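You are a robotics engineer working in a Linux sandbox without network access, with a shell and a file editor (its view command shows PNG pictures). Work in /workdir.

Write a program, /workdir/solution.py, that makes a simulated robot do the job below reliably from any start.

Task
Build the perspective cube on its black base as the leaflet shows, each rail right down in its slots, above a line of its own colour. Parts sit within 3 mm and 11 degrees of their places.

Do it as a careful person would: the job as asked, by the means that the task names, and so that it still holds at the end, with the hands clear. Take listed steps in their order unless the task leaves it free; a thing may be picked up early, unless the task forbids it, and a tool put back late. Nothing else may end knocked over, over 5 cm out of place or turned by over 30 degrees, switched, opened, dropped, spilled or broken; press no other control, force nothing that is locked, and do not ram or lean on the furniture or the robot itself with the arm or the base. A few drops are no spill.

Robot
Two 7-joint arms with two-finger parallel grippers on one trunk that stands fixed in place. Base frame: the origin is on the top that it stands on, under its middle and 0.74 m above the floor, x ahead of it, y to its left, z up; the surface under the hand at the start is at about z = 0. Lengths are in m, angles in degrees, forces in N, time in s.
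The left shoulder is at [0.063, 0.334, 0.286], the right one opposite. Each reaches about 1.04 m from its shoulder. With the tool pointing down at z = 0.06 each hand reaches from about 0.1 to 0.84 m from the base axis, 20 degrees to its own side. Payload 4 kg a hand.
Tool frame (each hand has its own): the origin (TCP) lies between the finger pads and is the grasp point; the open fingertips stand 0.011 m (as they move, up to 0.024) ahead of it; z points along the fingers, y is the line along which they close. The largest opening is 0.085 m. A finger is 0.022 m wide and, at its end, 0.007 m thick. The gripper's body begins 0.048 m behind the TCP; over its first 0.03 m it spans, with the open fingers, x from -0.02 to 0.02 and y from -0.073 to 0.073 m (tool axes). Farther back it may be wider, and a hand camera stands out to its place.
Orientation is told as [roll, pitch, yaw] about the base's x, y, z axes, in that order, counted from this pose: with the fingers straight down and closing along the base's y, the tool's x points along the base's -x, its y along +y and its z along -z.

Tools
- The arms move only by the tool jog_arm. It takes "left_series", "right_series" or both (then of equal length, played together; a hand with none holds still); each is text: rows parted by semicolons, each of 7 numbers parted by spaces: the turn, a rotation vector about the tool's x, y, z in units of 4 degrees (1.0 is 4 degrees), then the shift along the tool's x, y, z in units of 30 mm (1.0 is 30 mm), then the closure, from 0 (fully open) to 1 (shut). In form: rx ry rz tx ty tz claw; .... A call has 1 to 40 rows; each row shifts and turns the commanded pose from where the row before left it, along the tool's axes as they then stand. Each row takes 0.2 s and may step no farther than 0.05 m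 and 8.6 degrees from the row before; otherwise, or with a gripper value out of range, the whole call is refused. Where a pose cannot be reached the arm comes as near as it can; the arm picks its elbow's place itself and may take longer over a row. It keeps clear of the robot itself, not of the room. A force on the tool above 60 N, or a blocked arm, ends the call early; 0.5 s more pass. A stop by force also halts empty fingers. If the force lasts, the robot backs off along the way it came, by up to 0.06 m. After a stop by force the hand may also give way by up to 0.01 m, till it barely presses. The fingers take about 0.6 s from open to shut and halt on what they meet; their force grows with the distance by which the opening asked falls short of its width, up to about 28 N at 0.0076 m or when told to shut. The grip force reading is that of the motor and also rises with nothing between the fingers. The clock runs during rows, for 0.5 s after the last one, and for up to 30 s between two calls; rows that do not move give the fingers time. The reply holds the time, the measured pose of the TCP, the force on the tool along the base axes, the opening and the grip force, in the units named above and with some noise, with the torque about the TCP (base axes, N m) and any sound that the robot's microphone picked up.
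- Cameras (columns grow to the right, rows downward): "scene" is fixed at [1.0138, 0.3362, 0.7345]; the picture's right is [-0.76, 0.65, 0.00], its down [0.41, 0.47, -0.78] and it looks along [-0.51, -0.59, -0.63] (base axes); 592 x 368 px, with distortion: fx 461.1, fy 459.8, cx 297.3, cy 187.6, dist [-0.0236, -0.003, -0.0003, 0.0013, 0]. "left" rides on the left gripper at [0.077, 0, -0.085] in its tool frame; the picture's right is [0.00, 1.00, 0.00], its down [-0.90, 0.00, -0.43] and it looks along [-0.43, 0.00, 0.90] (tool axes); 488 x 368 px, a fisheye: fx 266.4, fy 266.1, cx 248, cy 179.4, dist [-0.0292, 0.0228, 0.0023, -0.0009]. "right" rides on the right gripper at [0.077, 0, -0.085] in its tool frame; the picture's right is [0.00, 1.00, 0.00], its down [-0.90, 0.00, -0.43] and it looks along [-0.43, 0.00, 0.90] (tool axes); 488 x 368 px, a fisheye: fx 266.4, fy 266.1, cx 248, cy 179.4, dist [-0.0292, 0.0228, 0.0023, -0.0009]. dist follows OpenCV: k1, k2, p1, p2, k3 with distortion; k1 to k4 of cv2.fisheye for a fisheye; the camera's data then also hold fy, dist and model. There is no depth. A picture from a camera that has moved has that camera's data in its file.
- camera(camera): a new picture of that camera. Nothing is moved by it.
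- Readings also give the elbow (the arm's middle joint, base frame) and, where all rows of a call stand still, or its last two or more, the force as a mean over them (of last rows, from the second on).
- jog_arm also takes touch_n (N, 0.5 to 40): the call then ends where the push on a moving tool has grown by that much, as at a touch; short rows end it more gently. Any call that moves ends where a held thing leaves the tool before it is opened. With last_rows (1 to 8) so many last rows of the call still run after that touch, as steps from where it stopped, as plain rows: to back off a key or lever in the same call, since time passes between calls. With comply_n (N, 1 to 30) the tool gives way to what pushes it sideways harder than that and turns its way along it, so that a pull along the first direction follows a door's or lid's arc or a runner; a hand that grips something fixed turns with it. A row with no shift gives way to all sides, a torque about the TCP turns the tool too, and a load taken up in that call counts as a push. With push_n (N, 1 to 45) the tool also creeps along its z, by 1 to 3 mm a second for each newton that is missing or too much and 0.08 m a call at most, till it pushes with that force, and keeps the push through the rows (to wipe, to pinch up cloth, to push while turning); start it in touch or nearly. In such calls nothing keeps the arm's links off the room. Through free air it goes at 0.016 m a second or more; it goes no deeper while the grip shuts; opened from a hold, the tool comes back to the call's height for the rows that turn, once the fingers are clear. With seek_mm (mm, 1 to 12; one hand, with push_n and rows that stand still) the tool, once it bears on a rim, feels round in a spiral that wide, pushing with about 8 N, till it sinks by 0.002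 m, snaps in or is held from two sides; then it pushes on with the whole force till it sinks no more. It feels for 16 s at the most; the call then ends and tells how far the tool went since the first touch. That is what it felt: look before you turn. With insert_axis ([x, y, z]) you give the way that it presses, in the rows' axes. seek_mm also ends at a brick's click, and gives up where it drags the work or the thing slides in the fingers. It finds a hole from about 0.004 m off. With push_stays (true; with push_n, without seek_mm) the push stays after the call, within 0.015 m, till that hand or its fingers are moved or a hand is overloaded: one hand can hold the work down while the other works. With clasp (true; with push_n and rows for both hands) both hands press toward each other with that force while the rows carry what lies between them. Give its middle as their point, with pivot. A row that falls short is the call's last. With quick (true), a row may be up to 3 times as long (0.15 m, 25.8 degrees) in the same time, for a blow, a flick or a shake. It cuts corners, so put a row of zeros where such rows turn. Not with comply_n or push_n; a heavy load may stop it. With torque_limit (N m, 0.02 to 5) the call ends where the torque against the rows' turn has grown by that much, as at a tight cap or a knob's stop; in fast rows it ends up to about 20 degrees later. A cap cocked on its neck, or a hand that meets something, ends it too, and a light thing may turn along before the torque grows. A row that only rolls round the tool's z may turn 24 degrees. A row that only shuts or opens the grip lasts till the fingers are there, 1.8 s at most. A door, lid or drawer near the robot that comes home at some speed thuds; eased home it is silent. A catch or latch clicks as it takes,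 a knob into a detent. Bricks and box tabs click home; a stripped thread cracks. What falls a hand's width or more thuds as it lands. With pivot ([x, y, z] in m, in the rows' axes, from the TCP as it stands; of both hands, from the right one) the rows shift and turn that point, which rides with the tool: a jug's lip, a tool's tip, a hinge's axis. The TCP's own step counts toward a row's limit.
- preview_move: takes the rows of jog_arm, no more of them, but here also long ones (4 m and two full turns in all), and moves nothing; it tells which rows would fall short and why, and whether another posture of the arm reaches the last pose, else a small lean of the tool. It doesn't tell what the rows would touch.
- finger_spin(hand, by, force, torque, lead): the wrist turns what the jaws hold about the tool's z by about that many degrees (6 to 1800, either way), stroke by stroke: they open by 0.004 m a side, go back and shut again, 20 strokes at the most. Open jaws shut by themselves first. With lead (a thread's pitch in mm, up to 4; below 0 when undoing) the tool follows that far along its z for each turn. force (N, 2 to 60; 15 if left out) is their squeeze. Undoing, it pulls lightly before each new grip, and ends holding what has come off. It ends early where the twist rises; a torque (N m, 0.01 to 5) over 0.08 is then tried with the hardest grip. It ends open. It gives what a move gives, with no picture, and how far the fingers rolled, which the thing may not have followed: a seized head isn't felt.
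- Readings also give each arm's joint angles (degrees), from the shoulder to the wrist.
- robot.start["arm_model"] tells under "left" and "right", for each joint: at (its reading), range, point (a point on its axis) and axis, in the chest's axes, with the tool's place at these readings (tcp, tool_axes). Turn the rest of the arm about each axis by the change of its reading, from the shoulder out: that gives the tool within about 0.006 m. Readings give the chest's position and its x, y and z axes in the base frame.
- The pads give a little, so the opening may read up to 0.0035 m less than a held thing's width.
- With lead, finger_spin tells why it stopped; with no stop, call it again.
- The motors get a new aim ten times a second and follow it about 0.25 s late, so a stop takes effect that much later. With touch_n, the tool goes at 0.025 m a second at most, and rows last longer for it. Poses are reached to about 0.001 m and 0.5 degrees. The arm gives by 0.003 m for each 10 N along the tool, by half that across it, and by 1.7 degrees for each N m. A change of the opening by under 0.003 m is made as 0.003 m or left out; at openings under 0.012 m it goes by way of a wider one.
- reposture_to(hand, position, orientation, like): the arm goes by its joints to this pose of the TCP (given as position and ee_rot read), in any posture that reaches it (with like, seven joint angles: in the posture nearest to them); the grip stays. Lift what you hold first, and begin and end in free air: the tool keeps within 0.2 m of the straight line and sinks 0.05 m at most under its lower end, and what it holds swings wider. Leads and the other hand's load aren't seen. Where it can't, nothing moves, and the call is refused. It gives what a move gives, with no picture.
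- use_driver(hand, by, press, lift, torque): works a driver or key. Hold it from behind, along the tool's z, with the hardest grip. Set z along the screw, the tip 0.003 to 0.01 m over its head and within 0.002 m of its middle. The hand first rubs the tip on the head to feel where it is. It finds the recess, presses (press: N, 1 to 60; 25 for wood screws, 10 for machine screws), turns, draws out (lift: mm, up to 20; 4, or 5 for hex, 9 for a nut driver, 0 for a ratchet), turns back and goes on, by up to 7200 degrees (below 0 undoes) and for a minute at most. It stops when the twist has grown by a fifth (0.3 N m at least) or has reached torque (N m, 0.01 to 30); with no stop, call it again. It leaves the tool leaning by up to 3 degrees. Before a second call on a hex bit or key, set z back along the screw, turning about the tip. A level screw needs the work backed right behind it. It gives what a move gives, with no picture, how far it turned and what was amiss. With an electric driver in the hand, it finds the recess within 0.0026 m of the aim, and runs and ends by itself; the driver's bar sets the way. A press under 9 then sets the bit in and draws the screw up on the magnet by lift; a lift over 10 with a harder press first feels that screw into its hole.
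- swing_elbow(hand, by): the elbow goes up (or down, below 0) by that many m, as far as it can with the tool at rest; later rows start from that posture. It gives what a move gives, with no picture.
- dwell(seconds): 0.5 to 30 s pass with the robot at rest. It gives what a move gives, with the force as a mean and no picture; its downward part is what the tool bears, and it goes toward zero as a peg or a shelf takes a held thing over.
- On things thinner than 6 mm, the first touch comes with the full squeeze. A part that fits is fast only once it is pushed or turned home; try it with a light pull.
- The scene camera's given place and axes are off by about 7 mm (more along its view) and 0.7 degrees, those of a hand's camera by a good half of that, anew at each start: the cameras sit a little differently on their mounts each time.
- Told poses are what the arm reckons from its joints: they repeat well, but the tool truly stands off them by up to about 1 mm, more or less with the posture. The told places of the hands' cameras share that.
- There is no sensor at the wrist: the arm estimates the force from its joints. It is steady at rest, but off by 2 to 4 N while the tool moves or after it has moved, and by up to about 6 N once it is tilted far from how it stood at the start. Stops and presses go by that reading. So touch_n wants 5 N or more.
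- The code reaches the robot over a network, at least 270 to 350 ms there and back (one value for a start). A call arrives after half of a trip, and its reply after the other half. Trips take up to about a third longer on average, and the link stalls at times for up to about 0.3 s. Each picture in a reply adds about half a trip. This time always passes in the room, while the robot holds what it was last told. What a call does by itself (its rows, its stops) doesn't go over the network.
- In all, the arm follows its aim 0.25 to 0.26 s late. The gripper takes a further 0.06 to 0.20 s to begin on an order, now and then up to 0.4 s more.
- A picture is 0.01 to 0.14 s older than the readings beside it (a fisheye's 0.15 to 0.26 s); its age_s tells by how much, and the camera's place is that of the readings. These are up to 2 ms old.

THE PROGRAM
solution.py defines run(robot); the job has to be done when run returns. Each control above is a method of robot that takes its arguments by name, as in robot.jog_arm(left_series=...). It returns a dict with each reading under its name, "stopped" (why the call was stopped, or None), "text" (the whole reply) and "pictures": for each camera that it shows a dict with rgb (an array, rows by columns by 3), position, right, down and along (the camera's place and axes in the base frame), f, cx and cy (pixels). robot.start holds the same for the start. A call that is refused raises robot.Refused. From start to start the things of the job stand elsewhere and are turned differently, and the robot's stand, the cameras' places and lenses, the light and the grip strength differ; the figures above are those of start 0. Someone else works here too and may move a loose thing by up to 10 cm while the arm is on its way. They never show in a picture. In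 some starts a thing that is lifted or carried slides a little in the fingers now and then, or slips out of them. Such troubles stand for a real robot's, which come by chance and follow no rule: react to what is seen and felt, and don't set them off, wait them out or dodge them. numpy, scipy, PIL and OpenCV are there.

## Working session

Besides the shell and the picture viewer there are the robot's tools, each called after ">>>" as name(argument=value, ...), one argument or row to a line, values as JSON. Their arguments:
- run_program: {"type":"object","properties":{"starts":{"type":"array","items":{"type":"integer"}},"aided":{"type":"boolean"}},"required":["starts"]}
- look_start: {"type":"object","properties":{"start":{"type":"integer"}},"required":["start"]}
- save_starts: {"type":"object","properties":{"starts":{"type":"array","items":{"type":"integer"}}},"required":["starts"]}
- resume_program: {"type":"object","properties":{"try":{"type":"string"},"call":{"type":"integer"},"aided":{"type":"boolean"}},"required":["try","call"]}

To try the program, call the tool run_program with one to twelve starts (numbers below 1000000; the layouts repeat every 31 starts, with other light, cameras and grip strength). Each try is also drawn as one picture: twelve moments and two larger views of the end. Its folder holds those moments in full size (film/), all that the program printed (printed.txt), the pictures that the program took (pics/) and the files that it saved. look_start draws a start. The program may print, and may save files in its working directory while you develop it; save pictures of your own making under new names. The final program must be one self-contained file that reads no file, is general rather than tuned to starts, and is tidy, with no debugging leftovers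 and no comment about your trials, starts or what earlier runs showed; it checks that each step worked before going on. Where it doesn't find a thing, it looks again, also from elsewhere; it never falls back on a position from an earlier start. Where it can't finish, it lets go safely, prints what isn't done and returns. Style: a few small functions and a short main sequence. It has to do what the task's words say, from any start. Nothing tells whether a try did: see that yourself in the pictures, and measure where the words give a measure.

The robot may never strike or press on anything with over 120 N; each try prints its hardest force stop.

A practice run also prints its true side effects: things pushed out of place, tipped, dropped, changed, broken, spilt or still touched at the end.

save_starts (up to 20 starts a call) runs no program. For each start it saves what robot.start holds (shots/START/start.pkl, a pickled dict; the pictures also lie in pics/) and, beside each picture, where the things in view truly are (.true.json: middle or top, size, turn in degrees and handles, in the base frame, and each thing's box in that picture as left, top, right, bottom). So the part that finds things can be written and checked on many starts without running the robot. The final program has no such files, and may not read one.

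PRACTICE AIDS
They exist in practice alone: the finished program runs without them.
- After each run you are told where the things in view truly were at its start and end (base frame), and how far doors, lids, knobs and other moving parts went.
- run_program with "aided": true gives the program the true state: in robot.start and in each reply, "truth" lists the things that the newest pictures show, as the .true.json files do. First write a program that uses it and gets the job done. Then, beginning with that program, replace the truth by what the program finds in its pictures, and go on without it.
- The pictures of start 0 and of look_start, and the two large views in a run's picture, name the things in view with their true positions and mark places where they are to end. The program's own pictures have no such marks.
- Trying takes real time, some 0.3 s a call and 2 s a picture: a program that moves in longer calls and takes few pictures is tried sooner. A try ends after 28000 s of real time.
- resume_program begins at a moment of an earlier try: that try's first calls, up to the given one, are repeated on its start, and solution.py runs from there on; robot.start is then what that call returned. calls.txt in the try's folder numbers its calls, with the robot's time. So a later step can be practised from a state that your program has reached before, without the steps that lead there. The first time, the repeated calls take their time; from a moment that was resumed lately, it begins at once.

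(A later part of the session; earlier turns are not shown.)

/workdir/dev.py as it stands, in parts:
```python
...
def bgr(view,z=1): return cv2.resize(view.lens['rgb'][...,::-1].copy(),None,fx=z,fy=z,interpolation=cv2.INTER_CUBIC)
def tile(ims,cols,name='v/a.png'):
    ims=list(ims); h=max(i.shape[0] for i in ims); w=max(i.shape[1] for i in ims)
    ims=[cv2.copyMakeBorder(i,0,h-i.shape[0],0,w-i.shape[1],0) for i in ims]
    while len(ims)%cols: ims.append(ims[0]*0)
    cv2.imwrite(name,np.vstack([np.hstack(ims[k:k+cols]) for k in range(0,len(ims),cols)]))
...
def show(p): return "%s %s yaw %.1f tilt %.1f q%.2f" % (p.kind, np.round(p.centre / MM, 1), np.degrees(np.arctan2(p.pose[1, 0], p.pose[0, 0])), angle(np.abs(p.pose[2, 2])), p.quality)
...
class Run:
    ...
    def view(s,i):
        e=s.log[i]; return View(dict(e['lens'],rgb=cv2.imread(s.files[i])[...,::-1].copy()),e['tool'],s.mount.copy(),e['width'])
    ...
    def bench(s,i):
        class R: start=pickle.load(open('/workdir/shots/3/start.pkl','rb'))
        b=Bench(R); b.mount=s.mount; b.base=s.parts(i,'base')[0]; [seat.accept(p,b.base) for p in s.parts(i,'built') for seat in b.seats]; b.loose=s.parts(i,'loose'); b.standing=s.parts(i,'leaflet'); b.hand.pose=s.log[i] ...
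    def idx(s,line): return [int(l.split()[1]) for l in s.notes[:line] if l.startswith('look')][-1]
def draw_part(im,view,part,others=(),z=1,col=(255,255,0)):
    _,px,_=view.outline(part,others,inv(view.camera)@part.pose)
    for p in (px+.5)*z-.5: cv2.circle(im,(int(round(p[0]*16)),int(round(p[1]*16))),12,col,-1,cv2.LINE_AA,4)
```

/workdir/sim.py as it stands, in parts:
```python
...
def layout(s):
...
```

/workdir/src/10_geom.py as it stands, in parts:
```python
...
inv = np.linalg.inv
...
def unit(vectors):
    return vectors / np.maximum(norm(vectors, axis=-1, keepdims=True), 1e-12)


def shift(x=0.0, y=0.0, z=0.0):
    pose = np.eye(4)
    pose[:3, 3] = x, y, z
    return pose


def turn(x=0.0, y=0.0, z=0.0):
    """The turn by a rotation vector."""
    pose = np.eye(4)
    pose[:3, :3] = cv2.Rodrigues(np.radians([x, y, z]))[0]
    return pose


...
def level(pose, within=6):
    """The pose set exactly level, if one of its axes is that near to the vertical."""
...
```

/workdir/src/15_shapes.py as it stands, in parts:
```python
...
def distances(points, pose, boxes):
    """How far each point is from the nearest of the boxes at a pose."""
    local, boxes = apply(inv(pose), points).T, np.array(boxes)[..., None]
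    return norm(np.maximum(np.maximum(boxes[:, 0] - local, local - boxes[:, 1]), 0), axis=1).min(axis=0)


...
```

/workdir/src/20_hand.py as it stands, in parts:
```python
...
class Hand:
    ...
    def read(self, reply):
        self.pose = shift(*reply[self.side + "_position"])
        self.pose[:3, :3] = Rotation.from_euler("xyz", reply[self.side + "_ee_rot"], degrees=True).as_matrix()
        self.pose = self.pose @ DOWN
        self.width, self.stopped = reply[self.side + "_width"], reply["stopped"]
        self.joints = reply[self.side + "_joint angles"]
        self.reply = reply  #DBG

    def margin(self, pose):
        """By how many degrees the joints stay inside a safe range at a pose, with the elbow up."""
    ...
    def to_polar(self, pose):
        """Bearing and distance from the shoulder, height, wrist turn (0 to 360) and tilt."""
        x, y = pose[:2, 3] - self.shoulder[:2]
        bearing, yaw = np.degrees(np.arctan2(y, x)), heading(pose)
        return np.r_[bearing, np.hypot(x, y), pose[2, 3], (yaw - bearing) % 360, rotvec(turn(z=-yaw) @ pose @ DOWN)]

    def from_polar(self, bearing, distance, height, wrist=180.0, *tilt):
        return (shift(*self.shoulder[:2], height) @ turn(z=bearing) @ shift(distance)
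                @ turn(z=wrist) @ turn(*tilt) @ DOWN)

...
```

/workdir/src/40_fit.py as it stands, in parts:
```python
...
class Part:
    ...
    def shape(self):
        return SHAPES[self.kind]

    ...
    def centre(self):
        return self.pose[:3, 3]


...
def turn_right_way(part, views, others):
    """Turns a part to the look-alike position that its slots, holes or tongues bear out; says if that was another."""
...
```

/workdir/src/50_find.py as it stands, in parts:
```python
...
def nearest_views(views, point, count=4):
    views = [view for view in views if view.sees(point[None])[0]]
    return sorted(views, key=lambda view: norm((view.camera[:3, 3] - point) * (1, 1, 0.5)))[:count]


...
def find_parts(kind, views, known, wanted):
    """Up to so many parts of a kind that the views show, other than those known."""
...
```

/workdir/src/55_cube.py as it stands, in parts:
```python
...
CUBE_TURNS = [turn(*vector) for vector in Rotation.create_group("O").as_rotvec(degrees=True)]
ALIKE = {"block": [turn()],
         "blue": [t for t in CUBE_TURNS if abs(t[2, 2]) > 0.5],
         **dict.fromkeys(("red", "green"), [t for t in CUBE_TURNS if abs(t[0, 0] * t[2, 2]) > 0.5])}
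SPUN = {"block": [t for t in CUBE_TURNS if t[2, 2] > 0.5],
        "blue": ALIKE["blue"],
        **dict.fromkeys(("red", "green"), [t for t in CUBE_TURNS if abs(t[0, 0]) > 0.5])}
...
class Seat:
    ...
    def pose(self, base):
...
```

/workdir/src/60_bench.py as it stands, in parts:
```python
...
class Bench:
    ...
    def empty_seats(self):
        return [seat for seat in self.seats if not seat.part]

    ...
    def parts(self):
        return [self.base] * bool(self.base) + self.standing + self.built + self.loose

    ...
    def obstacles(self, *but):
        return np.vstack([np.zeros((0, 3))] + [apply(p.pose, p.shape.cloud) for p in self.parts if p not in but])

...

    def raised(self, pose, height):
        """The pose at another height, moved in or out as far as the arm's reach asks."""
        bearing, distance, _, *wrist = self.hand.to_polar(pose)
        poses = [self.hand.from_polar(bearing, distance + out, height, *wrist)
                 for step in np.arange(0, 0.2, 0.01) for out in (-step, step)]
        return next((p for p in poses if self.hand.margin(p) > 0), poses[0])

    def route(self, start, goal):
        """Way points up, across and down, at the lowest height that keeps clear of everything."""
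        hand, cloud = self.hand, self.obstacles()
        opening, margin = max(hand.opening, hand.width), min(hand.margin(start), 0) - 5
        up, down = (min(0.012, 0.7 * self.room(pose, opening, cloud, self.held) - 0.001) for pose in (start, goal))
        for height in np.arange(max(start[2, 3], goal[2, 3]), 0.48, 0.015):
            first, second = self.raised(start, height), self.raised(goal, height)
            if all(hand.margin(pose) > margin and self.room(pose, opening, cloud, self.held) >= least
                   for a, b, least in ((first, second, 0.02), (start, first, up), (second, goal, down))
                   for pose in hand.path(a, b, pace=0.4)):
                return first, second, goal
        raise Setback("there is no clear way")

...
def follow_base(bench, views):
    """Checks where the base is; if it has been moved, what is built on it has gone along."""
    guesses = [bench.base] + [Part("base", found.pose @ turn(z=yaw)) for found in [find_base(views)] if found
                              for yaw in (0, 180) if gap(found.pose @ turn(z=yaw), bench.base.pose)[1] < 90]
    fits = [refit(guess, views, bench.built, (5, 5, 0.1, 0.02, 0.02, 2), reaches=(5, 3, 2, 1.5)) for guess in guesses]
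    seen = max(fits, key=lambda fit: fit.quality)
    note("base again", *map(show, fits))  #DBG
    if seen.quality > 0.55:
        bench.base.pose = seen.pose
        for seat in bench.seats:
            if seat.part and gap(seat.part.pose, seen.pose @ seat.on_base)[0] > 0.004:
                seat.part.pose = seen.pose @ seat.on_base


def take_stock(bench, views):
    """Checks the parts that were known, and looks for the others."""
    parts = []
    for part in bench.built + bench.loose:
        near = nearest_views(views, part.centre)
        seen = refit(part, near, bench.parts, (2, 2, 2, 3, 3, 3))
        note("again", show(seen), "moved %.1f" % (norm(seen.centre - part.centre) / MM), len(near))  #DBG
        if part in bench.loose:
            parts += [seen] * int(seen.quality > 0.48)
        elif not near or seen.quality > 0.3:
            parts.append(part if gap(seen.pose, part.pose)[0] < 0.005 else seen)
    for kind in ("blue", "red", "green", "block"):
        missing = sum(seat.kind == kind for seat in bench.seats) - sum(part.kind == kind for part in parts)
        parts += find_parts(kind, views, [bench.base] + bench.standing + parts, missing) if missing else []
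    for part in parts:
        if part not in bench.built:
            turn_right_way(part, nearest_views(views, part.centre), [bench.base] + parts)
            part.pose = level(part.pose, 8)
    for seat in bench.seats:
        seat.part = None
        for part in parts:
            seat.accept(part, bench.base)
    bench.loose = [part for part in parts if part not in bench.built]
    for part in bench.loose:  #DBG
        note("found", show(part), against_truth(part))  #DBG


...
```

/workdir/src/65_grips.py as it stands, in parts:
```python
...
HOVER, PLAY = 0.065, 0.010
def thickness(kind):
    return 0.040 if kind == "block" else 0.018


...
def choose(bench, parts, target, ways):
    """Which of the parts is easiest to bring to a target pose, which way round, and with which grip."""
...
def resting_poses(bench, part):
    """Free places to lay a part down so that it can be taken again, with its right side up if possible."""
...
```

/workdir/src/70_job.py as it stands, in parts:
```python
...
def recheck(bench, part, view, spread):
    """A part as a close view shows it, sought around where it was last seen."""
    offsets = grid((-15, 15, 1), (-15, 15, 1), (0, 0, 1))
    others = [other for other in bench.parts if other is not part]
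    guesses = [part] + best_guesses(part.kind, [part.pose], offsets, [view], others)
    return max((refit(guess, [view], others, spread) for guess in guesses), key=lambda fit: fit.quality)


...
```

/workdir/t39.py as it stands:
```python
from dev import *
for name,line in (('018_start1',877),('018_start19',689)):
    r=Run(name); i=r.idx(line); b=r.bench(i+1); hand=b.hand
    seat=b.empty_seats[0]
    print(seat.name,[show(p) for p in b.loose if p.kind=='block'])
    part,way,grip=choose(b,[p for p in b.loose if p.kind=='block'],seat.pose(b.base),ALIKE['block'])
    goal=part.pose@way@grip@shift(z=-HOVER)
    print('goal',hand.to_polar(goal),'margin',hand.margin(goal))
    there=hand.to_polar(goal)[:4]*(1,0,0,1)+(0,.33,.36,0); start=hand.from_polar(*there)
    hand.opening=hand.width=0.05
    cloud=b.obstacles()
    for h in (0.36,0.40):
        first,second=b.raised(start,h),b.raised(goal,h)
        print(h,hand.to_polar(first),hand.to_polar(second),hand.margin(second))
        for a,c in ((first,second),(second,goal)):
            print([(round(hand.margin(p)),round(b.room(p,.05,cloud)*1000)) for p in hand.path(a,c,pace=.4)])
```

```bash
cd /workdir && awk 'NR>=860' runs/018_start1/notes.txt | cut -c1-200 | grep -n 'found block\|^pick\|^chose\|^rearr\|SETBACK\|^placed' | head -60; cat sim.py | head -70
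```

```text
17:found block [ 404.9 -630.4   28.7] yaw 166.5 tilt 90.0 q0.72 TRUTH err [-0.1  0.6 -0.3] yaw 161.5 tilt 90
19:chose block [ 404.9 -630.4   28.7] yaw 166.5 tilt 90.0 q0.72 cost 15.0 pitch -45 yaw -90 tips [ 0.71 -0.   -0.71]
22:SETBACK there is no clear way
73:found block [ 405.  -630.7   28.5] yaw -92.8 tilt 90.0 q0.68 TRUTH err [-0.   0.3 -0.5] yaw -97.8 tilt 90
75:chose block [ 405.  -630.7   28.5] yaw -92.8 tilt 90.0 q0.68 cost 17.1 pitch -45 yaw -90 tips [ 0.71 -0.   -0.71]
78:SETBACK there is no clear way
129:found block [ 404.9 -630.6   28.4] yaw 2.4 tilt 90.0 q0.70 TRUTH err [-0.1  0.4 -0.6] yaw -2.6 tilt 90
131:chose block [ 404.9 -630.6   28.4] yaw 2.4 tilt 90.0 q0.70 cost 19.1 pitch -45 yaw -90 tips [ 0.71 -0.   -0.71]
134:SETBACK there is no clear way
185:found block [ 404.9 -630.8   28.5] yaw -127.5 tilt 90.0 q0.73 TRUTH err [-0.1  0.2 -0.5] yaw -132.5 tilt 90
187:chose block [ 404.9 -630.8   28.5] yaw -127.5 tilt 90.0 q0.73 cost 21.1 pitch -45 yaw -90 tips [ 0.71 -0.   -0.71]
190:SETBACK there is no clear way
240:found block [ 404.8 -630.4   28.9] yaw -7.5 tilt 90.0 q0.69 TRUTH err [-0.2  0.6 -0.1] yaw -12.5 tilt 90
242:chose block [ 404.8 -630.4   28.9] yaw -7.5 tilt 90.0 q0.69 cost 22.2 pitch 60 yaw -120 tips [-0.   -0.87 -0.5 ]
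243:rearrange block [ 404.8 -630.4   28.9] yaw -7.5 tilt 90.0 q0.69 to block [ 404.6 -631.7   29. ] yaw 60.0 tilt 0.0 q0.00
248:pick block [ 405.3 -631.5   28.4] yaw -102.9 tilt 89.9 q0.69 was block [ 404.8 -630.4   28.9] yaw -7.5 tilt 90.0 q0.69 TRUTH err [ 0.3 -0.5 -0.6] yaw -107.9 tilt 90
249:SETBACK the block part lies otherwise than it seemed
300:found block [ 404.9 -630.5   28.7] yaw 44.7 tilt 90.0 q0.70 TRUTH err [-0.1  0.5 -0.3] yaw 39.7 tilt 90
302:chose block [ 404.9 -630.5   28.7] yaw 44.7 tilt 90.0 q0.70 cost 25.1 pitch -45 yaw -90 tips [ 0.71 -0.   -0.71]
305:SETBACK there is no clear way
355:found block [ 404.7 -630.6   28.7] yaw 24.8 tilt 90.0 q0.70 TRUTH err [-0.3  0.4 -0.3] yaw 19.8 tilt 90
357:chose block [ 404.7 -630.6   28.7] yaw 24.8 tilt 90.0 q0.70 cost 27.1 pitch -45 yaw -90 tips [ 0.71 -0.   -0.71]
360:SETBACK there is no clear way
410:found block [ 404.8 -630.8   28.4] yaw -118.4 tilt 90.0 q0.72 TRUTH err [-0.2  0.2 -0.6] yaw -123.4 tilt 90
412:chose block [ 404.8 -630.8   28.4] yaw -118.4 tilt 90.0 q0.72 cost 29.1 pitch -45 yaw -90 tips [ 0.71 -0.   -0.71]
415:SETBACK there is no clear way
465:found block [ 404.9 -630.6   29.1] yaw -88.3 tilt 90.0 q0.65 TRUTH err [-0.1  0.4  0.1] yaw -93.3 tilt 90
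467:chose block [ 404.9 -630.6   29.1] yaw -88.3 tilt 90.0 q0.65 cost 30.2 pitch 60 yaw -120 tips [-0.   -0.87 -0.5 ]
468:rearrange block [ 404.9 -630.6   29.1] yaw -88.3 tilt 90.0 q0.65 to block [ 404.6 -631.7   29. ] yaw 60.0 tilt 0.0 q0.00
473:pick block [ 405.1 -631.4   28.6] yaw -102.3 tilt 89.9 q0.66 was block [ 404.9 -630.6   29.1] yaw -88.3 tilt 90.0 q0.65 TRUTH err [ 0.1 -0.4 -0.4] yaw -107.3 tilt 90
474:SETBACK the block part lies otherwise than it seemed
524:found block [ 404.8 -630.6   28.3] yaw 164.3 tilt 90.0 q0.70 TRUTH err [-0.2  0.4 -0.7] yaw 159.3 tilt 90
526:chose block [ 404.8 -630.6   28.3] yaw 164.3 tilt 90.0 q0.70 cost 33.1 pitch -45 yaw -90 tips [ 0.71 -0.   -0.71]
529:SETBACK there is no clear way
579:found block [ 404.9 -630.7   28.7] yaw -19.6 tilt 90.0 q0.71 TRUTH err [-0.1  0.3 -0.3] yaw -24.6 tilt 90
581:chose block [ 404.9 -630.7   28.7] yaw -19.6 tilt 90.0 q0.71 cost 35.1 pitch -45 yaw -90 tips [ 0.71 -0.   -0.71]
584:SETBACK there is no clear way
634:found block [ 404.7 -630.7   28.6] yaw -153.0 tilt 90.0 q0.71 TRUTH err [-0.3  0.3 -0.4] yaw -158.0 tilt 90
636:chose block [ 404.7 -630.7   28.6] yaw -153.0 tilt 90.0 q0.71 cost 37.1 pitch -45 yaw -90 tips [ 0.71 -0.   -0.71]
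639:SETBACK there is no clear way
689:found block [ 405.  -630.5   28.9] yaw 7.4 tilt 90.0 q0.73 TRUTH err [ 0.   0.5 -0.1] yaw 2.4 tilt 90
691:chose block [ 405.  -630.5   28.9] yaw 7.4 tilt 90.0 q0.73 cost 39.0 pitch -45 yaw -90 tips [ 0.71 -0.   -0.71]
695:SETBACK there is no clear way
745:found block [ 404.8 -630.7   28.5] yaw 56.5 tilt 90.0 q0.69 TRUTH err [-0.2  0.3 -0.5] yaw 51.5 tilt 90
747:chose block [ 404.8 -630.7   28.5] yaw 56.5 tilt 90.0 q0.69 cost 41.1 pitch -45 yaw -90 tips [ 0.71 -0.   -0.71]
751:SETBACK there is no clear way
801:found block [ 404.7 -630.6   28.3] yaw 142.5 tilt 90.0 q0.70 TRUTH err [-0.3  0.4 -0.7] yaw 137.5 tilt 90
# offline planning check on all layouts, with true places and an ideal arm
exec(open('dev.py').read())
import json
notes=[]
def note(*a): notes.append(' '.join(map(str,a)))
def layout(s):
    T={}
    for f in glob.glob(f'shots/{s}/pics/*.true.json'):
        for t in json.load(open(f))['things']: T[tuple(t['centre'])]=t
    T=list(T.values()); K={v:k for k,v in NAME.items()}
    class R: start=pickle.load(open(f'shots/{s}/start.pkl','rb'))
    b=Bench(R); G=[t for t in T if t['name']=='green rail']
    bx=max(t['centre'][0] for t in G)-.155; by=np.median([t['centre'][1] for t in G])-.235
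    b.base=Part('base',shift(bx,by,.027))
    b.loose=[Part(K[t['name']],shift(*t['centre'])@turn(z=t['yaw'])) for t in T]+[Part('blue',shift(bx-.095,by+y,.092)) for y in(-.27,-.19,.19,.27)]
    b.standing=find_racks([p for p in b.loose if p.kind=='blue'])+[Part('leaflet',shift(bx-.285,by-.31,.129)@turn(y=-31))]
    b.spots=[np.r_[p.centre[:2],TRAY_TOP] for p in b.loose if p.kind in('red','green')]
    b.hand.pose=b.hand.from_polar(0,.35,.32)
    return b
def step(b,seat):
    h=b.hand; tg=seat.pose(b.base); c=choose(b,[p for p in b.loose if p.kind==seat.kind],tg,ALIKE[seat.kind])
    if not c: return 'NOGRIP'
    part,way,grip=c; h.opening=h.width=thickness(seat.kind)+PLAY
    try:
        r=b.route(h.pose,part.pose@way@grip@shift(z=-HOVER)); h.pose=shift(z=.035)@part.pose@way@grip
        b.loose.remove(part); b.held=part; b.in_hand=inv(way@grip); h.opening=0; h.width=thickness(seat.kind)
        tool=tg@grip; back=-unit(tool[:3,0]*(1,1,0))*(0.01 if len(seat.anchors)==2 else .025)
        r2=b.route(h.pose,shift(*back[:2],seat.depth+.025)@tool)
    except Setback as e:
        return 'NOWAY'+str(bool(b.held))
    finally:
        if part in b.loose: b.loose.remove(part)
        b.held=None; part.pose=tg; seat.part=part; h.pose=shift(z=HOVER)@tg@grip
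    n=notes[-1].split(); return '%s/%s'%(n[n.index('cost')+1],n[n.index('pitch')+1])
if __name__=='__main__':
  for s in map(int,sys.argv[1:]):
    b=layout(s); t=time.time(); out=[]
    for seat in b.seats:
        r=step(b,seat); out.append(r)
        if r=='NOGRIP': break
    print(s,'x%.2f'%b.base.centre[0],' '.join(out),'%.0fs'%(time.time()-t),flush=True)
```

```bash
cd /workdir && cat > t40.py <<'E'
from dev import *
r=Run('018_start1'); ims=[]
for line in (1107,1332):
    i=r.idx(line); b=r.bench(i); v=r.view(i)
    part=[p for p in b.loose if p.kind=='block'][0]
    print(part.pose[:3,:3])
    seen=recheck(b,part,v,(4,4,1,.3,.3,4)); part.pose=seen.pose
    im=bgr(v,2); draw_part(im,v,part,z=2); ims.append(im[150:600,250:750])
    print(show(seen),turn_right_way(part,[v],b.parts)); print(part.pose[:3,:3])
    im=bgr(v,2); draw_part(im,v,part,z=2); ims.append(im[150:600,250:750])
tile(ims,2)
E
OMP_NUM_THREADS=1 python3 t40.py
```

```text
[[ 0.   -1.    0.01]
 [-0.    0.01  1.  ]
 [-1.   -0.   -0.  ]]
block [ 405.3 -631.5   28.4] yaw -102.9 tilt 89.9 q0.69 True
[[-0.  1.  0.]
 [-0.  0. -1.]
 [-1. -0.  0.]]
[[ 0.   -1.    0.01]
 [-0.    0.01  1.  ]
 [-1.   -0.   -0.  ]]
block [ 405.1 -631.4   28.6] yaw -102.3 tilt 89.9 q0.66 True
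[[-0.  1.  0.]
 [-0.  0. -1.]
 [-1. -0.  0.]]
```

View /workdir/v/a.png

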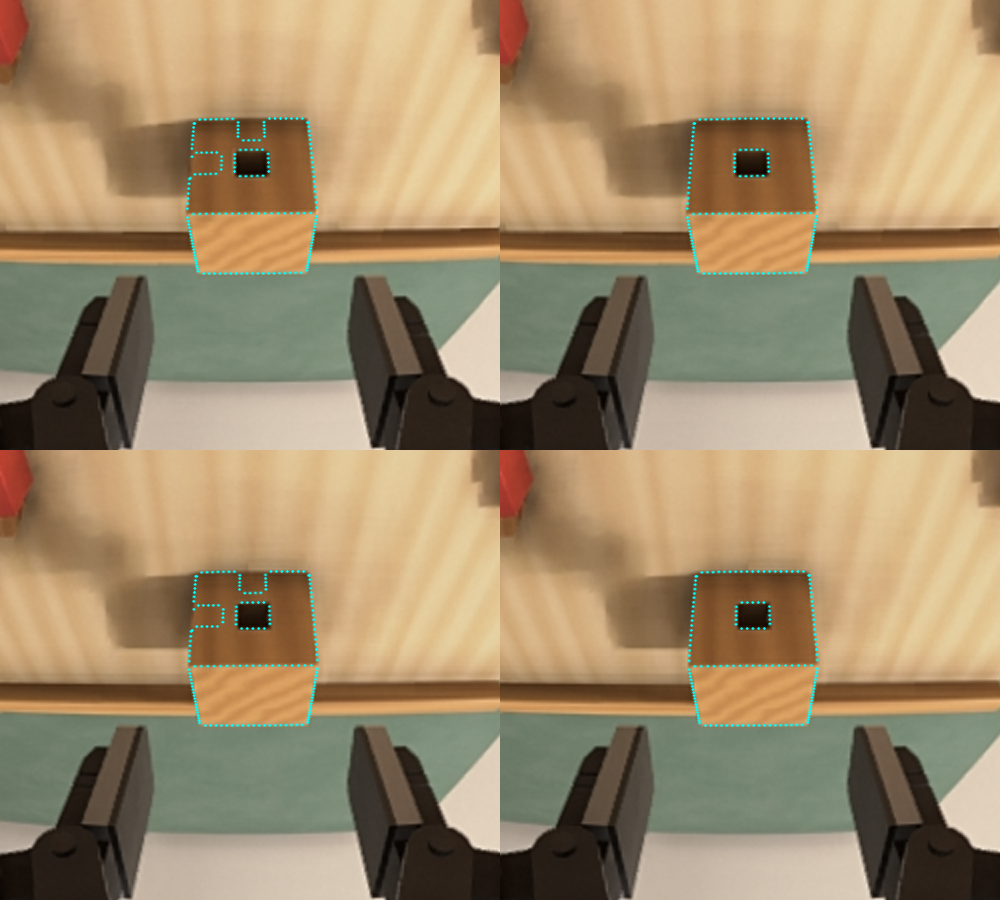

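```bash
cd /workdir && cp -r src src_v4 && python3 - <<'E'
import re
p='src/60_bench.py'; s=open(p).read()
old=s[s.index('    def raised('):s.index('    def route(')]
new='''    def raised(self, pose, height):
        """The pose at another height, moved in or out and set more upright as far as the arm's reach asks."""
        bearing, distance, _, wrist, *tilt = self.hand.to_polar(pose)
        poses = (self.hand.from_polar(bearing, distance + out, height, wrist, *np.multiply(tilt, share))
                 for share in (1, 0.5, 0) for step in np.arange(0, 0.2, 0.01) for out in (-step, step))
        return next((p for p in poses if self.hand.margin(p) > 0), shift(z=height - pose[2, 3]) @ pose)

'''
s=s.replace(old,new)
old=s[s.index('    for kind in ("blue", "red", "green", "block"):'):s.index('    for seat in bench.seats:\n        seat.part = None')]
new='''    known = len(parts)
    for kind in ("blue", "red", "green", "block"):
        missing = sum(seat.kind == kind for seat in bench.seats) - sum(part.kind == kind for part in parts)
        parts += find_parts(kind, views, [bench.base] + bench.standing + parts, missing) if missing else []
    for part in parts[known:]:
        turn_right_way(part, nearest_views(views, part.centre), [bench.base] + parts)
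    for part in parts:
        if part not in bench.built:
            part.pose = level(part.pose, 8)
'''
s=s.replace(old,new)
open(p,'w').write(s)
E
OMP_NUM_THREADS=1 python3 t39.py
```

```text
top block 4 ['block [ 404.9 -630.4   28.7] yaw 166.5 tilt 90.0 q0.00']
goal [-45.9    0.5    0.09 315.33  -0.    45.    -0.  ] margin 3.640994987024836
0.36 [-45.9    0.33   0.36 315.33   0.    -0.     0.  ] [-45.9    0.46   0.36 315.33  -0.    22.5   -0.  ] 0.27593727522082645
[(18, 50), (17, 50), (15, 50), (14, 50), (12, 50), (7, 50), (3, 50), (1, 50), (0, 50)]
[(1, 50), (3, 50), (4, 50), (5, 50), (6, 50), (7, 50), (7, 50), (7, 50), (7, 50), (6, 50), (6, 50), (5, 50), (4, 50), (4, 50), (4, 43), (4, 39), (4, 38)]
0.4 [-45.9    0.33   0.4  315.33   0.    -0.     0.  ] [-45.9    0.38   0.4  315.33  -0.    22.5   -0.  ] 0.12130462068691372
[(18, 50), (16, 50), (13, 50), (10, 50), (7, 50), (5, 50), (2, 50), (0, 50), (0, 50)]
[(2, 50), (3, 50), (4, 50), (6, 50), (7, 50), (8, 50), (7, 50), (7, 50), (6, 50), (6, 50), (5, 50), (5, 50), (4, 50), (4, 50), (4, 50), (4, 50), (4, 50), (4, 42), (4, 39), (4, 38)]
top block 3 ['block [350.3 -61.1  28.2] yaw 31.4 tilt 90.0 q0.00', 'block [ 365.1 -641.7   28.3] yaw -179.2 tilt 90.0 q0.00']
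goal [-50.13   0.48   0.09 140.96  -0.   -45.     0.  ] margin 6.818782646233984
0.36 [-50.13   0.33   0.36 140.96  -0.    -0.    -0.  ] [-50.13   0.44   0.36 140.96  -0.   -22.5    0.  ] 0.40559722743624604
[(25, 50), (22, 50), (19, 50), (15, 50), (11, 50), (7, 50), (3, 50), (1, 50), (0, 50)]
[(1, 50), (3, 50), (4, 50), (5, 50), (6, 50), (7, 50), (7, 50), (8, 50), (8, 50), (9, 50), (9, 50), (9, 50), (8, 50), (8, 50), (7, 43), (7, 39), (7, 38)]
0.4 [-50.13   0.33   0.4  140.96  -0.    -0.    -0.  ] [-50.13   0.35   0.4  140.96  -0.   -22.5    0.  ] 0.38745996646542835
[(18, 50), (15, 50), (13, 50), (10, 50), (7, 50), (4, 50), (2, 50), (1, 50), (0, 50)]
[(1, 50), (2, 50), (4, 50), (5, 50), (6, 50), (7, 50), (8, 50), (9, 50), (10, 50), (10, 50), (11, 50), (11, 50), (11, 50), (11, 50), (11, 50), (10, 50), (10, 50), (9, 50), (7, 42), (7, 39), (7, 38)]
```

```bash
cd /workdir && cat > t41.py <<'E'
exec(open('sim.py').read().split("if __name__")[0])
def ring(h,p): return h.from_polar(*(h.to_polar(p)[:4]*(1,0,0,1)+(0,.33,.36,0)))
def carry(b,part,way,grip,target,depth,rail,roll=False):
    h=b.hand; h.opening=h.width=thickness(part.kind)+PLAY
    hover=part.pose@way@grip@shift(z=-HOVER); part.misses+=2
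    try: b.route(ring(h,hover),hover)
    except Setback: return 'NOWAY-to'
    here=shift(z=.035)@part.pose@way@grip
    b.loose.remove(part); b.held=part; b.in_hand=inv(way@grip); h.opening=0; h.width=thickness(part.kind)
    err=None
    try:
        if roll:
            lying=max(SPUN[part.kind], key=lambda w:(b.in_hand@w)[0,0]-(b.in_hand@w)[2,2])
            mid=shift(0.45,-0.15,0.35)@turn(z=-90)@inv(b.in_hand@lying); b.route(here,mid); here=mid
        tool=target@grip; back=-unit(tool[:3,0]*(1,1,0))*(0.01 if rail else .025)
        b.route(here,shift(*back[:2],depth+.025)@tool)
    except Setback: err='NOWAY-held'
    b.held=None; b.loose.append(part)
    if err: return err
    part.pose=target@inv(way) if not roll else target
    h.opening=h.width=thickness(part.kind)+2*PLAY
    out=shift(z=HOVER)@tool
    try: b.route(out,ring(h,out))
    except Setback: return 'NOWAY-back'
rng=np.random.default_rng(int(sys.argv[1]))
for n in range(int(sys.argv[2])):
    s=int(rng.integers(0,31))
    if not glob.glob(f'shots/{s}/start.pkl'): continue
    b=layout(s); k=int(rng.integers(0,20))
    for seat in b.seats[:k]:
        c=[p for p in b.loose if p.kind==seat.kind]
        if not c: break
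        p=c[rng.integers(len(c))]; b.loose.remove(p); p.pose=seat.pose(b.base); seat.part=p
    seat=b.empty_seats[0]; c=[p for p in b.loose if p.kind==seat.kind]
    if not c: continue
    part=c[0]; b.loose=[p for p in b.loose if p.kind!=part.kind]
    while True:
        xy=b.base.centre[:2]+rng.uniform((-.22,-.45),(.22,.45))
        on=np.abs(xy-b.base.centre[:2]).max()
        if .11<on<.15: continue
        ways=CUBE_TURNS if part.kind=='block' else [turn(y=90)] if part.kind=='blue' else [turn(),turn(x=90)]
        part.pose=shift(*xy,(.027 if on<.12 else .009)+thickness(part.kind)/2)@turn(z=rng.uniform(0,360))@ways[rng.integers(len(ways))]
        if distances(b.obstacles(b.base),part.pose,part.shape.boxes).min()>.001 and (on<.12 or distances(b.obstacles(),part.pose,part.shape.boxes).min()>.001): break
    b.loose.append(part); hist=[]; t=time.time(); first=show(part)
    for it in range(6):
        tg=seat.pose(b.base); c=choose(b,[part],tg,ALIKE[seat.kind])
        if c:
            e=carry(b,*c,tg,seat.depth,len(seat.anchors)==2); hist.append(e or 'SEATED'); break
        for rest in resting_poses(b,part):
            c=choose(b,[part],rest,SPUN[part.kind])
            if c: break
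        if not c: hist.append('DRAG'); break
        roll=part.kind in ("red","green") and abs(c[1][2,2])<0.5 and c[2][2,2]<-0.9
        e=carry(b,*c,rest,.014,False,roll); hist.append(e or 'moved'+'R'*int(roll))
        if e: break
    print(s,seat.name,first[:-6],'rel',np.round((xy-b.base.centre[:2])*1000),hist,'%.0fs'%(time.time()-t),flush=True)
E
ls shots | tr '\n' ' '; (OMP_NUM_THREADS=1 timeout 500 python3 t41.py 1 200 > a.txt 2>&1 &) ; OMP_NUM_THREADS=1 timeout 500 python3 t41.py 2 200 > b.txt 2>&1; sleep 5; cat a.txt b.txt | sed 's/.*\] \[/[/; s/ [0-9]*s$//' | sort | uniq -c | sort -rn
```

```text
0 1 10 11 12 13 14 15 16 17 18 19 2 20 21 22 23 24 25 26 27 28 29 3 30 4 5 6 7 8 9     172 ['SEATED']
     76 ['DRAG']
     71 ['movedR', 'SEATED']
     57 ['moved', 'SEATED']
      5 ['moved', 'moved', 'SEATED']
      3 ['moved', 'NOWAY-back']
      3 ['NOWAY-held']
      3 ['NOWAY-back']
      1 ['moved', 'NOWAY-to']
```

```bash
cd /workdir && cat a.txt b.txt | grep NOWAY; echo; cat a.txt b.txt | grep DRAG | sort -k2,4 | cut -c1-150 | head -80
```

```text
13 top red rail 2 red [ 211.2 -227.4   18. ] yaw 93.7 tilt 0.0 rel [-179.   90.] ['NOWAY-held'] 1s
12 top block 4 block [192.7 -22.2  29. ] yaw 112.6 tilt 90.0 rel [-197.  295.] ['moved', 'NOWAY-to'] 12s
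29 top block 2 block [190.5  88.8  29. ] yaw -105.1 tilt 90.0 rel [-199.  406.] ['NOWAY-back'] 0s
10 top block 3 block [ 288.9 -291.4   47. ] yaw -176.6 tilt 90.0 rel [-1. 26.] ['moved', 'NOWAY-back'] 12s
0 top block 4 block [ 205.7 -198.7   29. ] yaw 6.4 tilt 90.0 rel [-184.   68.] ['NOWAY-back'] 12s
7 top block 2 block [283.7  39.3  29. ] yaw -164.0 tilt 0.0 rel [ -6. 356.] ['moved', 'NOWAY-back'] 9s
14 top block 3 block [ 415.8 -724.3   29. ] yaw -52.6 tilt 90.0 rel [  26. -407.] ['NOWAY-back'] 1s
8 top block 3 block [ 203.9 -228.2   29. ] yaw 70.7 tilt 90.0 rel [-186.   89.] ['moved', 'NOWAY-back'] 13s
30 top block 4 block [ 551.4 -657.7   29. ] yaw 79.2 tilt 0.0 rel [ 161. -341.] ['NOWAY-held'] 11s
12 bottom green rail 2 green [ 229.7 -146.8   18. ] yaw 110.4 tilt 90.0 rel [-160.  170.] ['NOWAY-held'] 1s

0 bottom block 1 block [ 508.2 -641.8   29. ] yaw -38.2 tilt 90.0 rel [ 118. -375.] ['DRAG'] 0s
1 bottom block 1 block [ 449.8 -615.3   29. ] yaw -53.1 tilt 90.0 rel [ 110. -348.] ['DRAG'] 0s
14 bottom block 1 block [ 480.9 -652.4   29. ] yaw -74.4 tilt 90.0 rel [  91. -335.] ['DRAG'] 0s
16 bottom block 1 block [ 351.1 -664.1   29. ] yaw 166.4 tilt 90.0 rel [  61. -347.] ['DRAG'] 0s
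22 bottom block 1 block [ 263.5 -370.    47. ] yaw -165.5 tilt 90.0 rel [ -76. -103.] ['DRAG'] 0s
28 bottom block 1 block [264.2  71.9  29. ] yaw -137.0 tilt 90.0 rel [-126.  389.] ['DRAG'] 0s
3 bottom block 1 block [ 466.3 -242.5   47. ] yaw 159.0 tilt 90.0 rel [76. 74.] ['DRAG'] 0s
7 bottom block 1 block [ 467.9 -733.8   29. ] yaw -141.8 tilt 90.0 rel [ 178. -417.] ['DRAG'] 0s
0 bottom block 2 block [ 380.8 -230.    47. ] yaw 76.7 tilt 90.0 rel [-9. 37.] ['DRAG'] 0s
1 bottom block 2 block [299.4  91.1  29. ] yaw 130.5 tilt 0.0 rel [-41. 358.] ['DRAG'] 0s
10 bottom block 2 block [ 461.7 -442.    29. ] yaw 79.6 tilt 0.0 rel [ 172. -125.] ['DRAG'] 0s
10 bottom block 2 block [462.4  38.9  29. ] yaw 63.6 tilt 0.0 rel [172. 356.] ['DRAG'] 0s
13 bottom block 2 block [575.9 -40.1  29. ] yaw 175.3 tilt 90.0 rel [186. 277.] ['DRAG'] 0s
16 bottom block 2 block [ 142.3 -714.6   29. ] yaw -155.9 tilt 90.0 rel [-148. -398.] ['DRAG'] 0s
17 bottom block 2 block [  90.6 -271.6   29. ] yaw 55.1 tilt 90.0 rel [-199.   45.] ['DRAG'] 0s
20 bottom block 2 block [ 190.7 -225.3   29. ] yaw 159.2 tilt 90.0 rel [-199.   92.] ['DRAG'] 0s
21 bottom block 2 block [90.3 65.  29. ] yaw 149.8 tilt 90.0 rel [-200.  382.] ['DRAG'] 0s
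22 bottom block 2 block [ 449.  -285.2   47. ] yaw 36.9 tilt 90.0 rel [109. -18.] ['DRAG'] 0s
24 bottom block 2 block [ 289.8 -370.1   47. ] yaw 22.0 tilt 90.0 rel [ -0. -53.] ['DRAG'] 0s
3 bottom block 2 block [332.   30.6  29. ] yaw -131.2 tilt 90.0 rel [-58. 348.] ['DRAG'] 0s
4 bottom block 2 block [167.7  21.7  29. ] yaw -141.2 tilt 90.0 rel [-172.  339.] ['DRAG'] 0s
6 bottom block 2 block [226.7 -57.2  29. ] yaw 60.0 tilt 90.0 rel [-163.  260.] ['DRAG'] 0s
7 bottom block 2 block [ 340.4 -689.5   29. ] yaw 1.8 tilt 0.0 rel [  50. -372.] ['DRAG'] 0s
1 bottom block 3 block [ 170.9 -653.1   29. ] yaw -45.5 tilt 90.0 rel [-169. -386.] ['DRAG'] 0s
12 bottom block 3 block [203.8 -54.2  29. ] yaw -98.4 tilt 0.0 rel [-186.  263.] ['DRAG'] 0s
13 bottom block 3 block [ 246.9 -594.4   29. ] yaw -76.7 tilt 90.0 rel [-143. -277.] ['DRAG'] 0s
14 bottom block 3 block [ 330.7 -209.4   47. ] yaw 46.8 tilt 90.0 rel [-59. 108.] ['DRAG'] 0s
17 bottom block 3 block [ 509.7 -226.1   29. ] yaw -37.4 tilt 0.0 rel [220.  91.] ['DRAG'] 0s
18 bottom block 3 block [ 270.7 -706.4   29. ] yaw -121.8 tilt 90.0 rel [ -69. -439.] ['DRAG'] 0s
19 bottom block 3 block [230.9 -19.8  29. ] yaw -6.2 tilt 0.0 rel [-159.  297.] ['DRAG'] 0s
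23 bottom block 3 block [ 363.9 -318.5   47. ] yaw 161.7 tilt 0.0 rel [-26.  -2.] ['DRAG'] 0s
25 bottom block 3 block [473.4  35.4  29. ] yaw -140.4 tilt 0.0 rel [183. 352.] ['DRAG'] 0s
26 bottom block 3 block [ 500.1 -648.4   29. ] yaw 43.8 tilt 0.0 rel [ 110. -331.] ['DRAG'] 0s
26 bottom block 3 block [ 592.8 -106.2   29. ] yaw -63.7 tilt 90.0 rel [203. 211.] ['DRAG'] 0s
27 bottom block 3 block [ 502.7 -492.1   29. ] yaw 42.6 tilt 90.0 rel [ 213. -175.] ['DRAG'] 0s
28 bottom block 3 block [201.8 -15.7  29. ] yaw 176.4 tilt 0.0 rel [-188.  301.] ['DRAG'] 0s
29 bottom block 3 block [170.9  78.5  29. ] yaw 152.8 tilt 0.0 rel [-219.  395.] ['DRAG'] 0s
5 bottom block 3 block [417.5  48.3  29. ] yaw 130.2 tilt 0.0 rel [ 27. 365.] ['DRAG'] 0s
8 bottom block 3 block [ 295.  -758.2   29. ] yaw 39.7 tilt 90.0 rel [ -95. -441.] ['DRAG'] 0s
12 bottom block 4 block [ 361.9 -228.8   47. ] yaw 179.6 tilt 90.0 rel [-28.  88.] ['DRAG'] 0s
12 bottom block 4 block [ 378.2 -737.    29. ] yaw 85.3 tilt 90.0 rel [ -12. -420.] ['DRAG'] 0s
14 bottom block 4 block [ 606.6 -122.7   29. ] yaw -64.6 tilt 90.0 rel [217. 194.] ['DRAG'] 0s
15 bottom block 4 block [ 132.8 -678.9   29. ] yaw 118.4 tilt 90.0 rel [-157. -362.] ['DRAG'] 0s
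17 bottom block 4 block [  86.5 -321.6   29. ] yaw -177.1 tilt 90.0 rel [-203.   -5.] ['DRAG'] 0s
19 bottom block 4 block [ 217.8 -189.7   29. ] yaw 150.7 tilt 0.0 rel [-172.  127.] ['DRAG'] 0s
20 bottom block 4 block [ 222.8 -736.5   29. ] yaw 106.7 tilt 90.0 rel [-167. -419.] ['DRAG'] 0s
21 bottom block 4 block [180.4  72.5  29. ] yaw 115.7 tilt 90.0 rel [-110.  390.] ['DRAG'] 0s
23 bottom block 4 block [ 216.9 -110.9   29. ] yaw -74.2 tilt 90.0 rel [-173.  206.] ['DRAG'] 0s
23 bottom block 4 block [399.2   7.9  29. ] yaw -49.8 tilt 90.0 rel [  9. 325.] ['DRAG'] 0s
26 bottom block 4 block [567.5  13.3  29. ] yaw 105.8 tilt 90.0 rel [177. 330.] ['DRAG'] 0s
28 bottom block 4 block [508.9  88.3  29. ] yaw -8.6 tilt 90.0 rel [119. 405.] ['DRAG'] 0s
29 bottom block 4 block [ 419.9 -684.8   29. ] yaw 130.5 tilt 90.0 rel [  30. -368.] ['DRAG'] 0s
30 bottom block 4 block [190.1  78.9  29. ] yaw 176.8 tilt 90.0 rel [-200.  396.] ['DRAG'] 0s
30 bottom block 4 block [243.1  57.9  29. ] yaw -3.3 tilt 0.0 rel [-147.  375.] ['DRAG'] 0s
5 bottom block 4 block [223.1 -18.7  29. ] yaw -115.2 tilt 0.0 rel [-167.  298.] ['DRAG'] 0s
7 bottom block 4 block [134.6 109.1  29. ] yaw 74.3 tilt 90.0 rel [-155.  426.] ['DRAG'] 0s
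10 bottom green rail 1 green [ 128.1 -388.4   18. ] yaw 107.4 tilt 90.0 rel [-162.  -71.] ['DRAG'] 15s
28 bottom red rail 2 red [ 250.5 -105.5   18. ] yaw -87.5 tilt 90.0 rel [-140.  211.] ['DRAG'] 26s
7 bottom red rail 1 red [  88.  -333.6   18. ] yaw 67.0 tilt 0.0 rel [-202.  -17.] ['DRAG'] 12s
9 bottom red rail 2 red [229.6 -54.4  18. ] yaw -116.9 tilt 90.0 rel [-160.  263.] ['DRAG'] 22s
10 post 1 blue [ 118.5 -258.1   18. ] yaw 79.8 tilt 90.0 rel [-171.   59.] ['DRAG'] 1s
16 post 1 blue [ 73.2 117.2  18. ] yaw 111.6 tilt 90.0 rel [-217.  434.] ['DRAG'] 1s
23 post 1 blue [ 198.1 -310.6   18. ] yaw 136.9 tilt 90.0 rel [-192.    6.] ['DRAG'] 3s
5 post 1 blue [ 295.  -683.6   18. ] yaw 117.1 tilt 90.0 rel [ -95. -367.] ['DRAG'] 3s
6 post 1 blue [ 431.2 -580.6   18. ] yaw -71.2 tilt 90.0 rel [  41. -264.] ['DRAG'] 1s
7 post 1 blue [495.  126.1  18. ] yaw 15.3 tilt 90.0 rel [205. 443.] ['DRAG'] 1s
1 post 2 blue [ 410.6 -496.    18. ] yaw -83.3 tilt 90.0 rel [  71. -229.] ['DRAG'] 1s
1 post 3 blue [191.7 -52.9  18. ] yaw -106.9 tilt 90.0 rel [-148.  214.] ['DRAG'] 1s
7 post 3 blue [129.8  56.2  18. ] yaw -93.3 tilt 90.0 rel [-160.  373.] ['DRAG'] 1s
16 post 4 blue [ 109.2 -201.1   18. ] yaw -112.6 tilt 90.0 rel [-181.  116.] ['DRAG'] 1s
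20 post 4 blue [179.2  87.3  18. ] yaw -129.3 tilt 90.0 rel [-211.  404.] ['DRAG'] 1s
22 post 4 blue [518.6  96.5  18. ] yaw 35.1 tilt 90.0 rel [179. 364.] ['DRAG'] 1s
27 post 4 blue [  87.1 -166.    18. ] yaw -123.1 tilt 90.0 rel [-203.  151.] ['DRAG'] 1s
27 post 4 blue [447.6  60.1  18. ] yaw 7.4 tilt 90.0 rel [158. 377.] ['DRAG'] 1s
0 top block 1 block [ 207.7 -310.4   29. ] yaw 70.6 tilt 0.0 rel [-182.  -43.] ['DRAG'] 13s
10 top block 3 block [ 495.7 -762.5   29. ] yaw 86.5 tilt 90.0 rel [ 206. -446.] ['DRAG'] 10s
18 top block 4 block [ 361.4 -235.    47. ] yaw -115.7 tilt 0.0 rel [21. 32.] ['DRAG'] 13s
21 top block 4 block [ 118.7 -366.1   29. ] yaw -50.5 tilt 0.0 rel [-171.  -49.] ['DRAG'] 11s
25 top green rail 1 green [ 289.6 -349.5   36. ] yaw 13.1 tilt 0.0 rel [ -0. -32.] ['DRAG'] 29s
```

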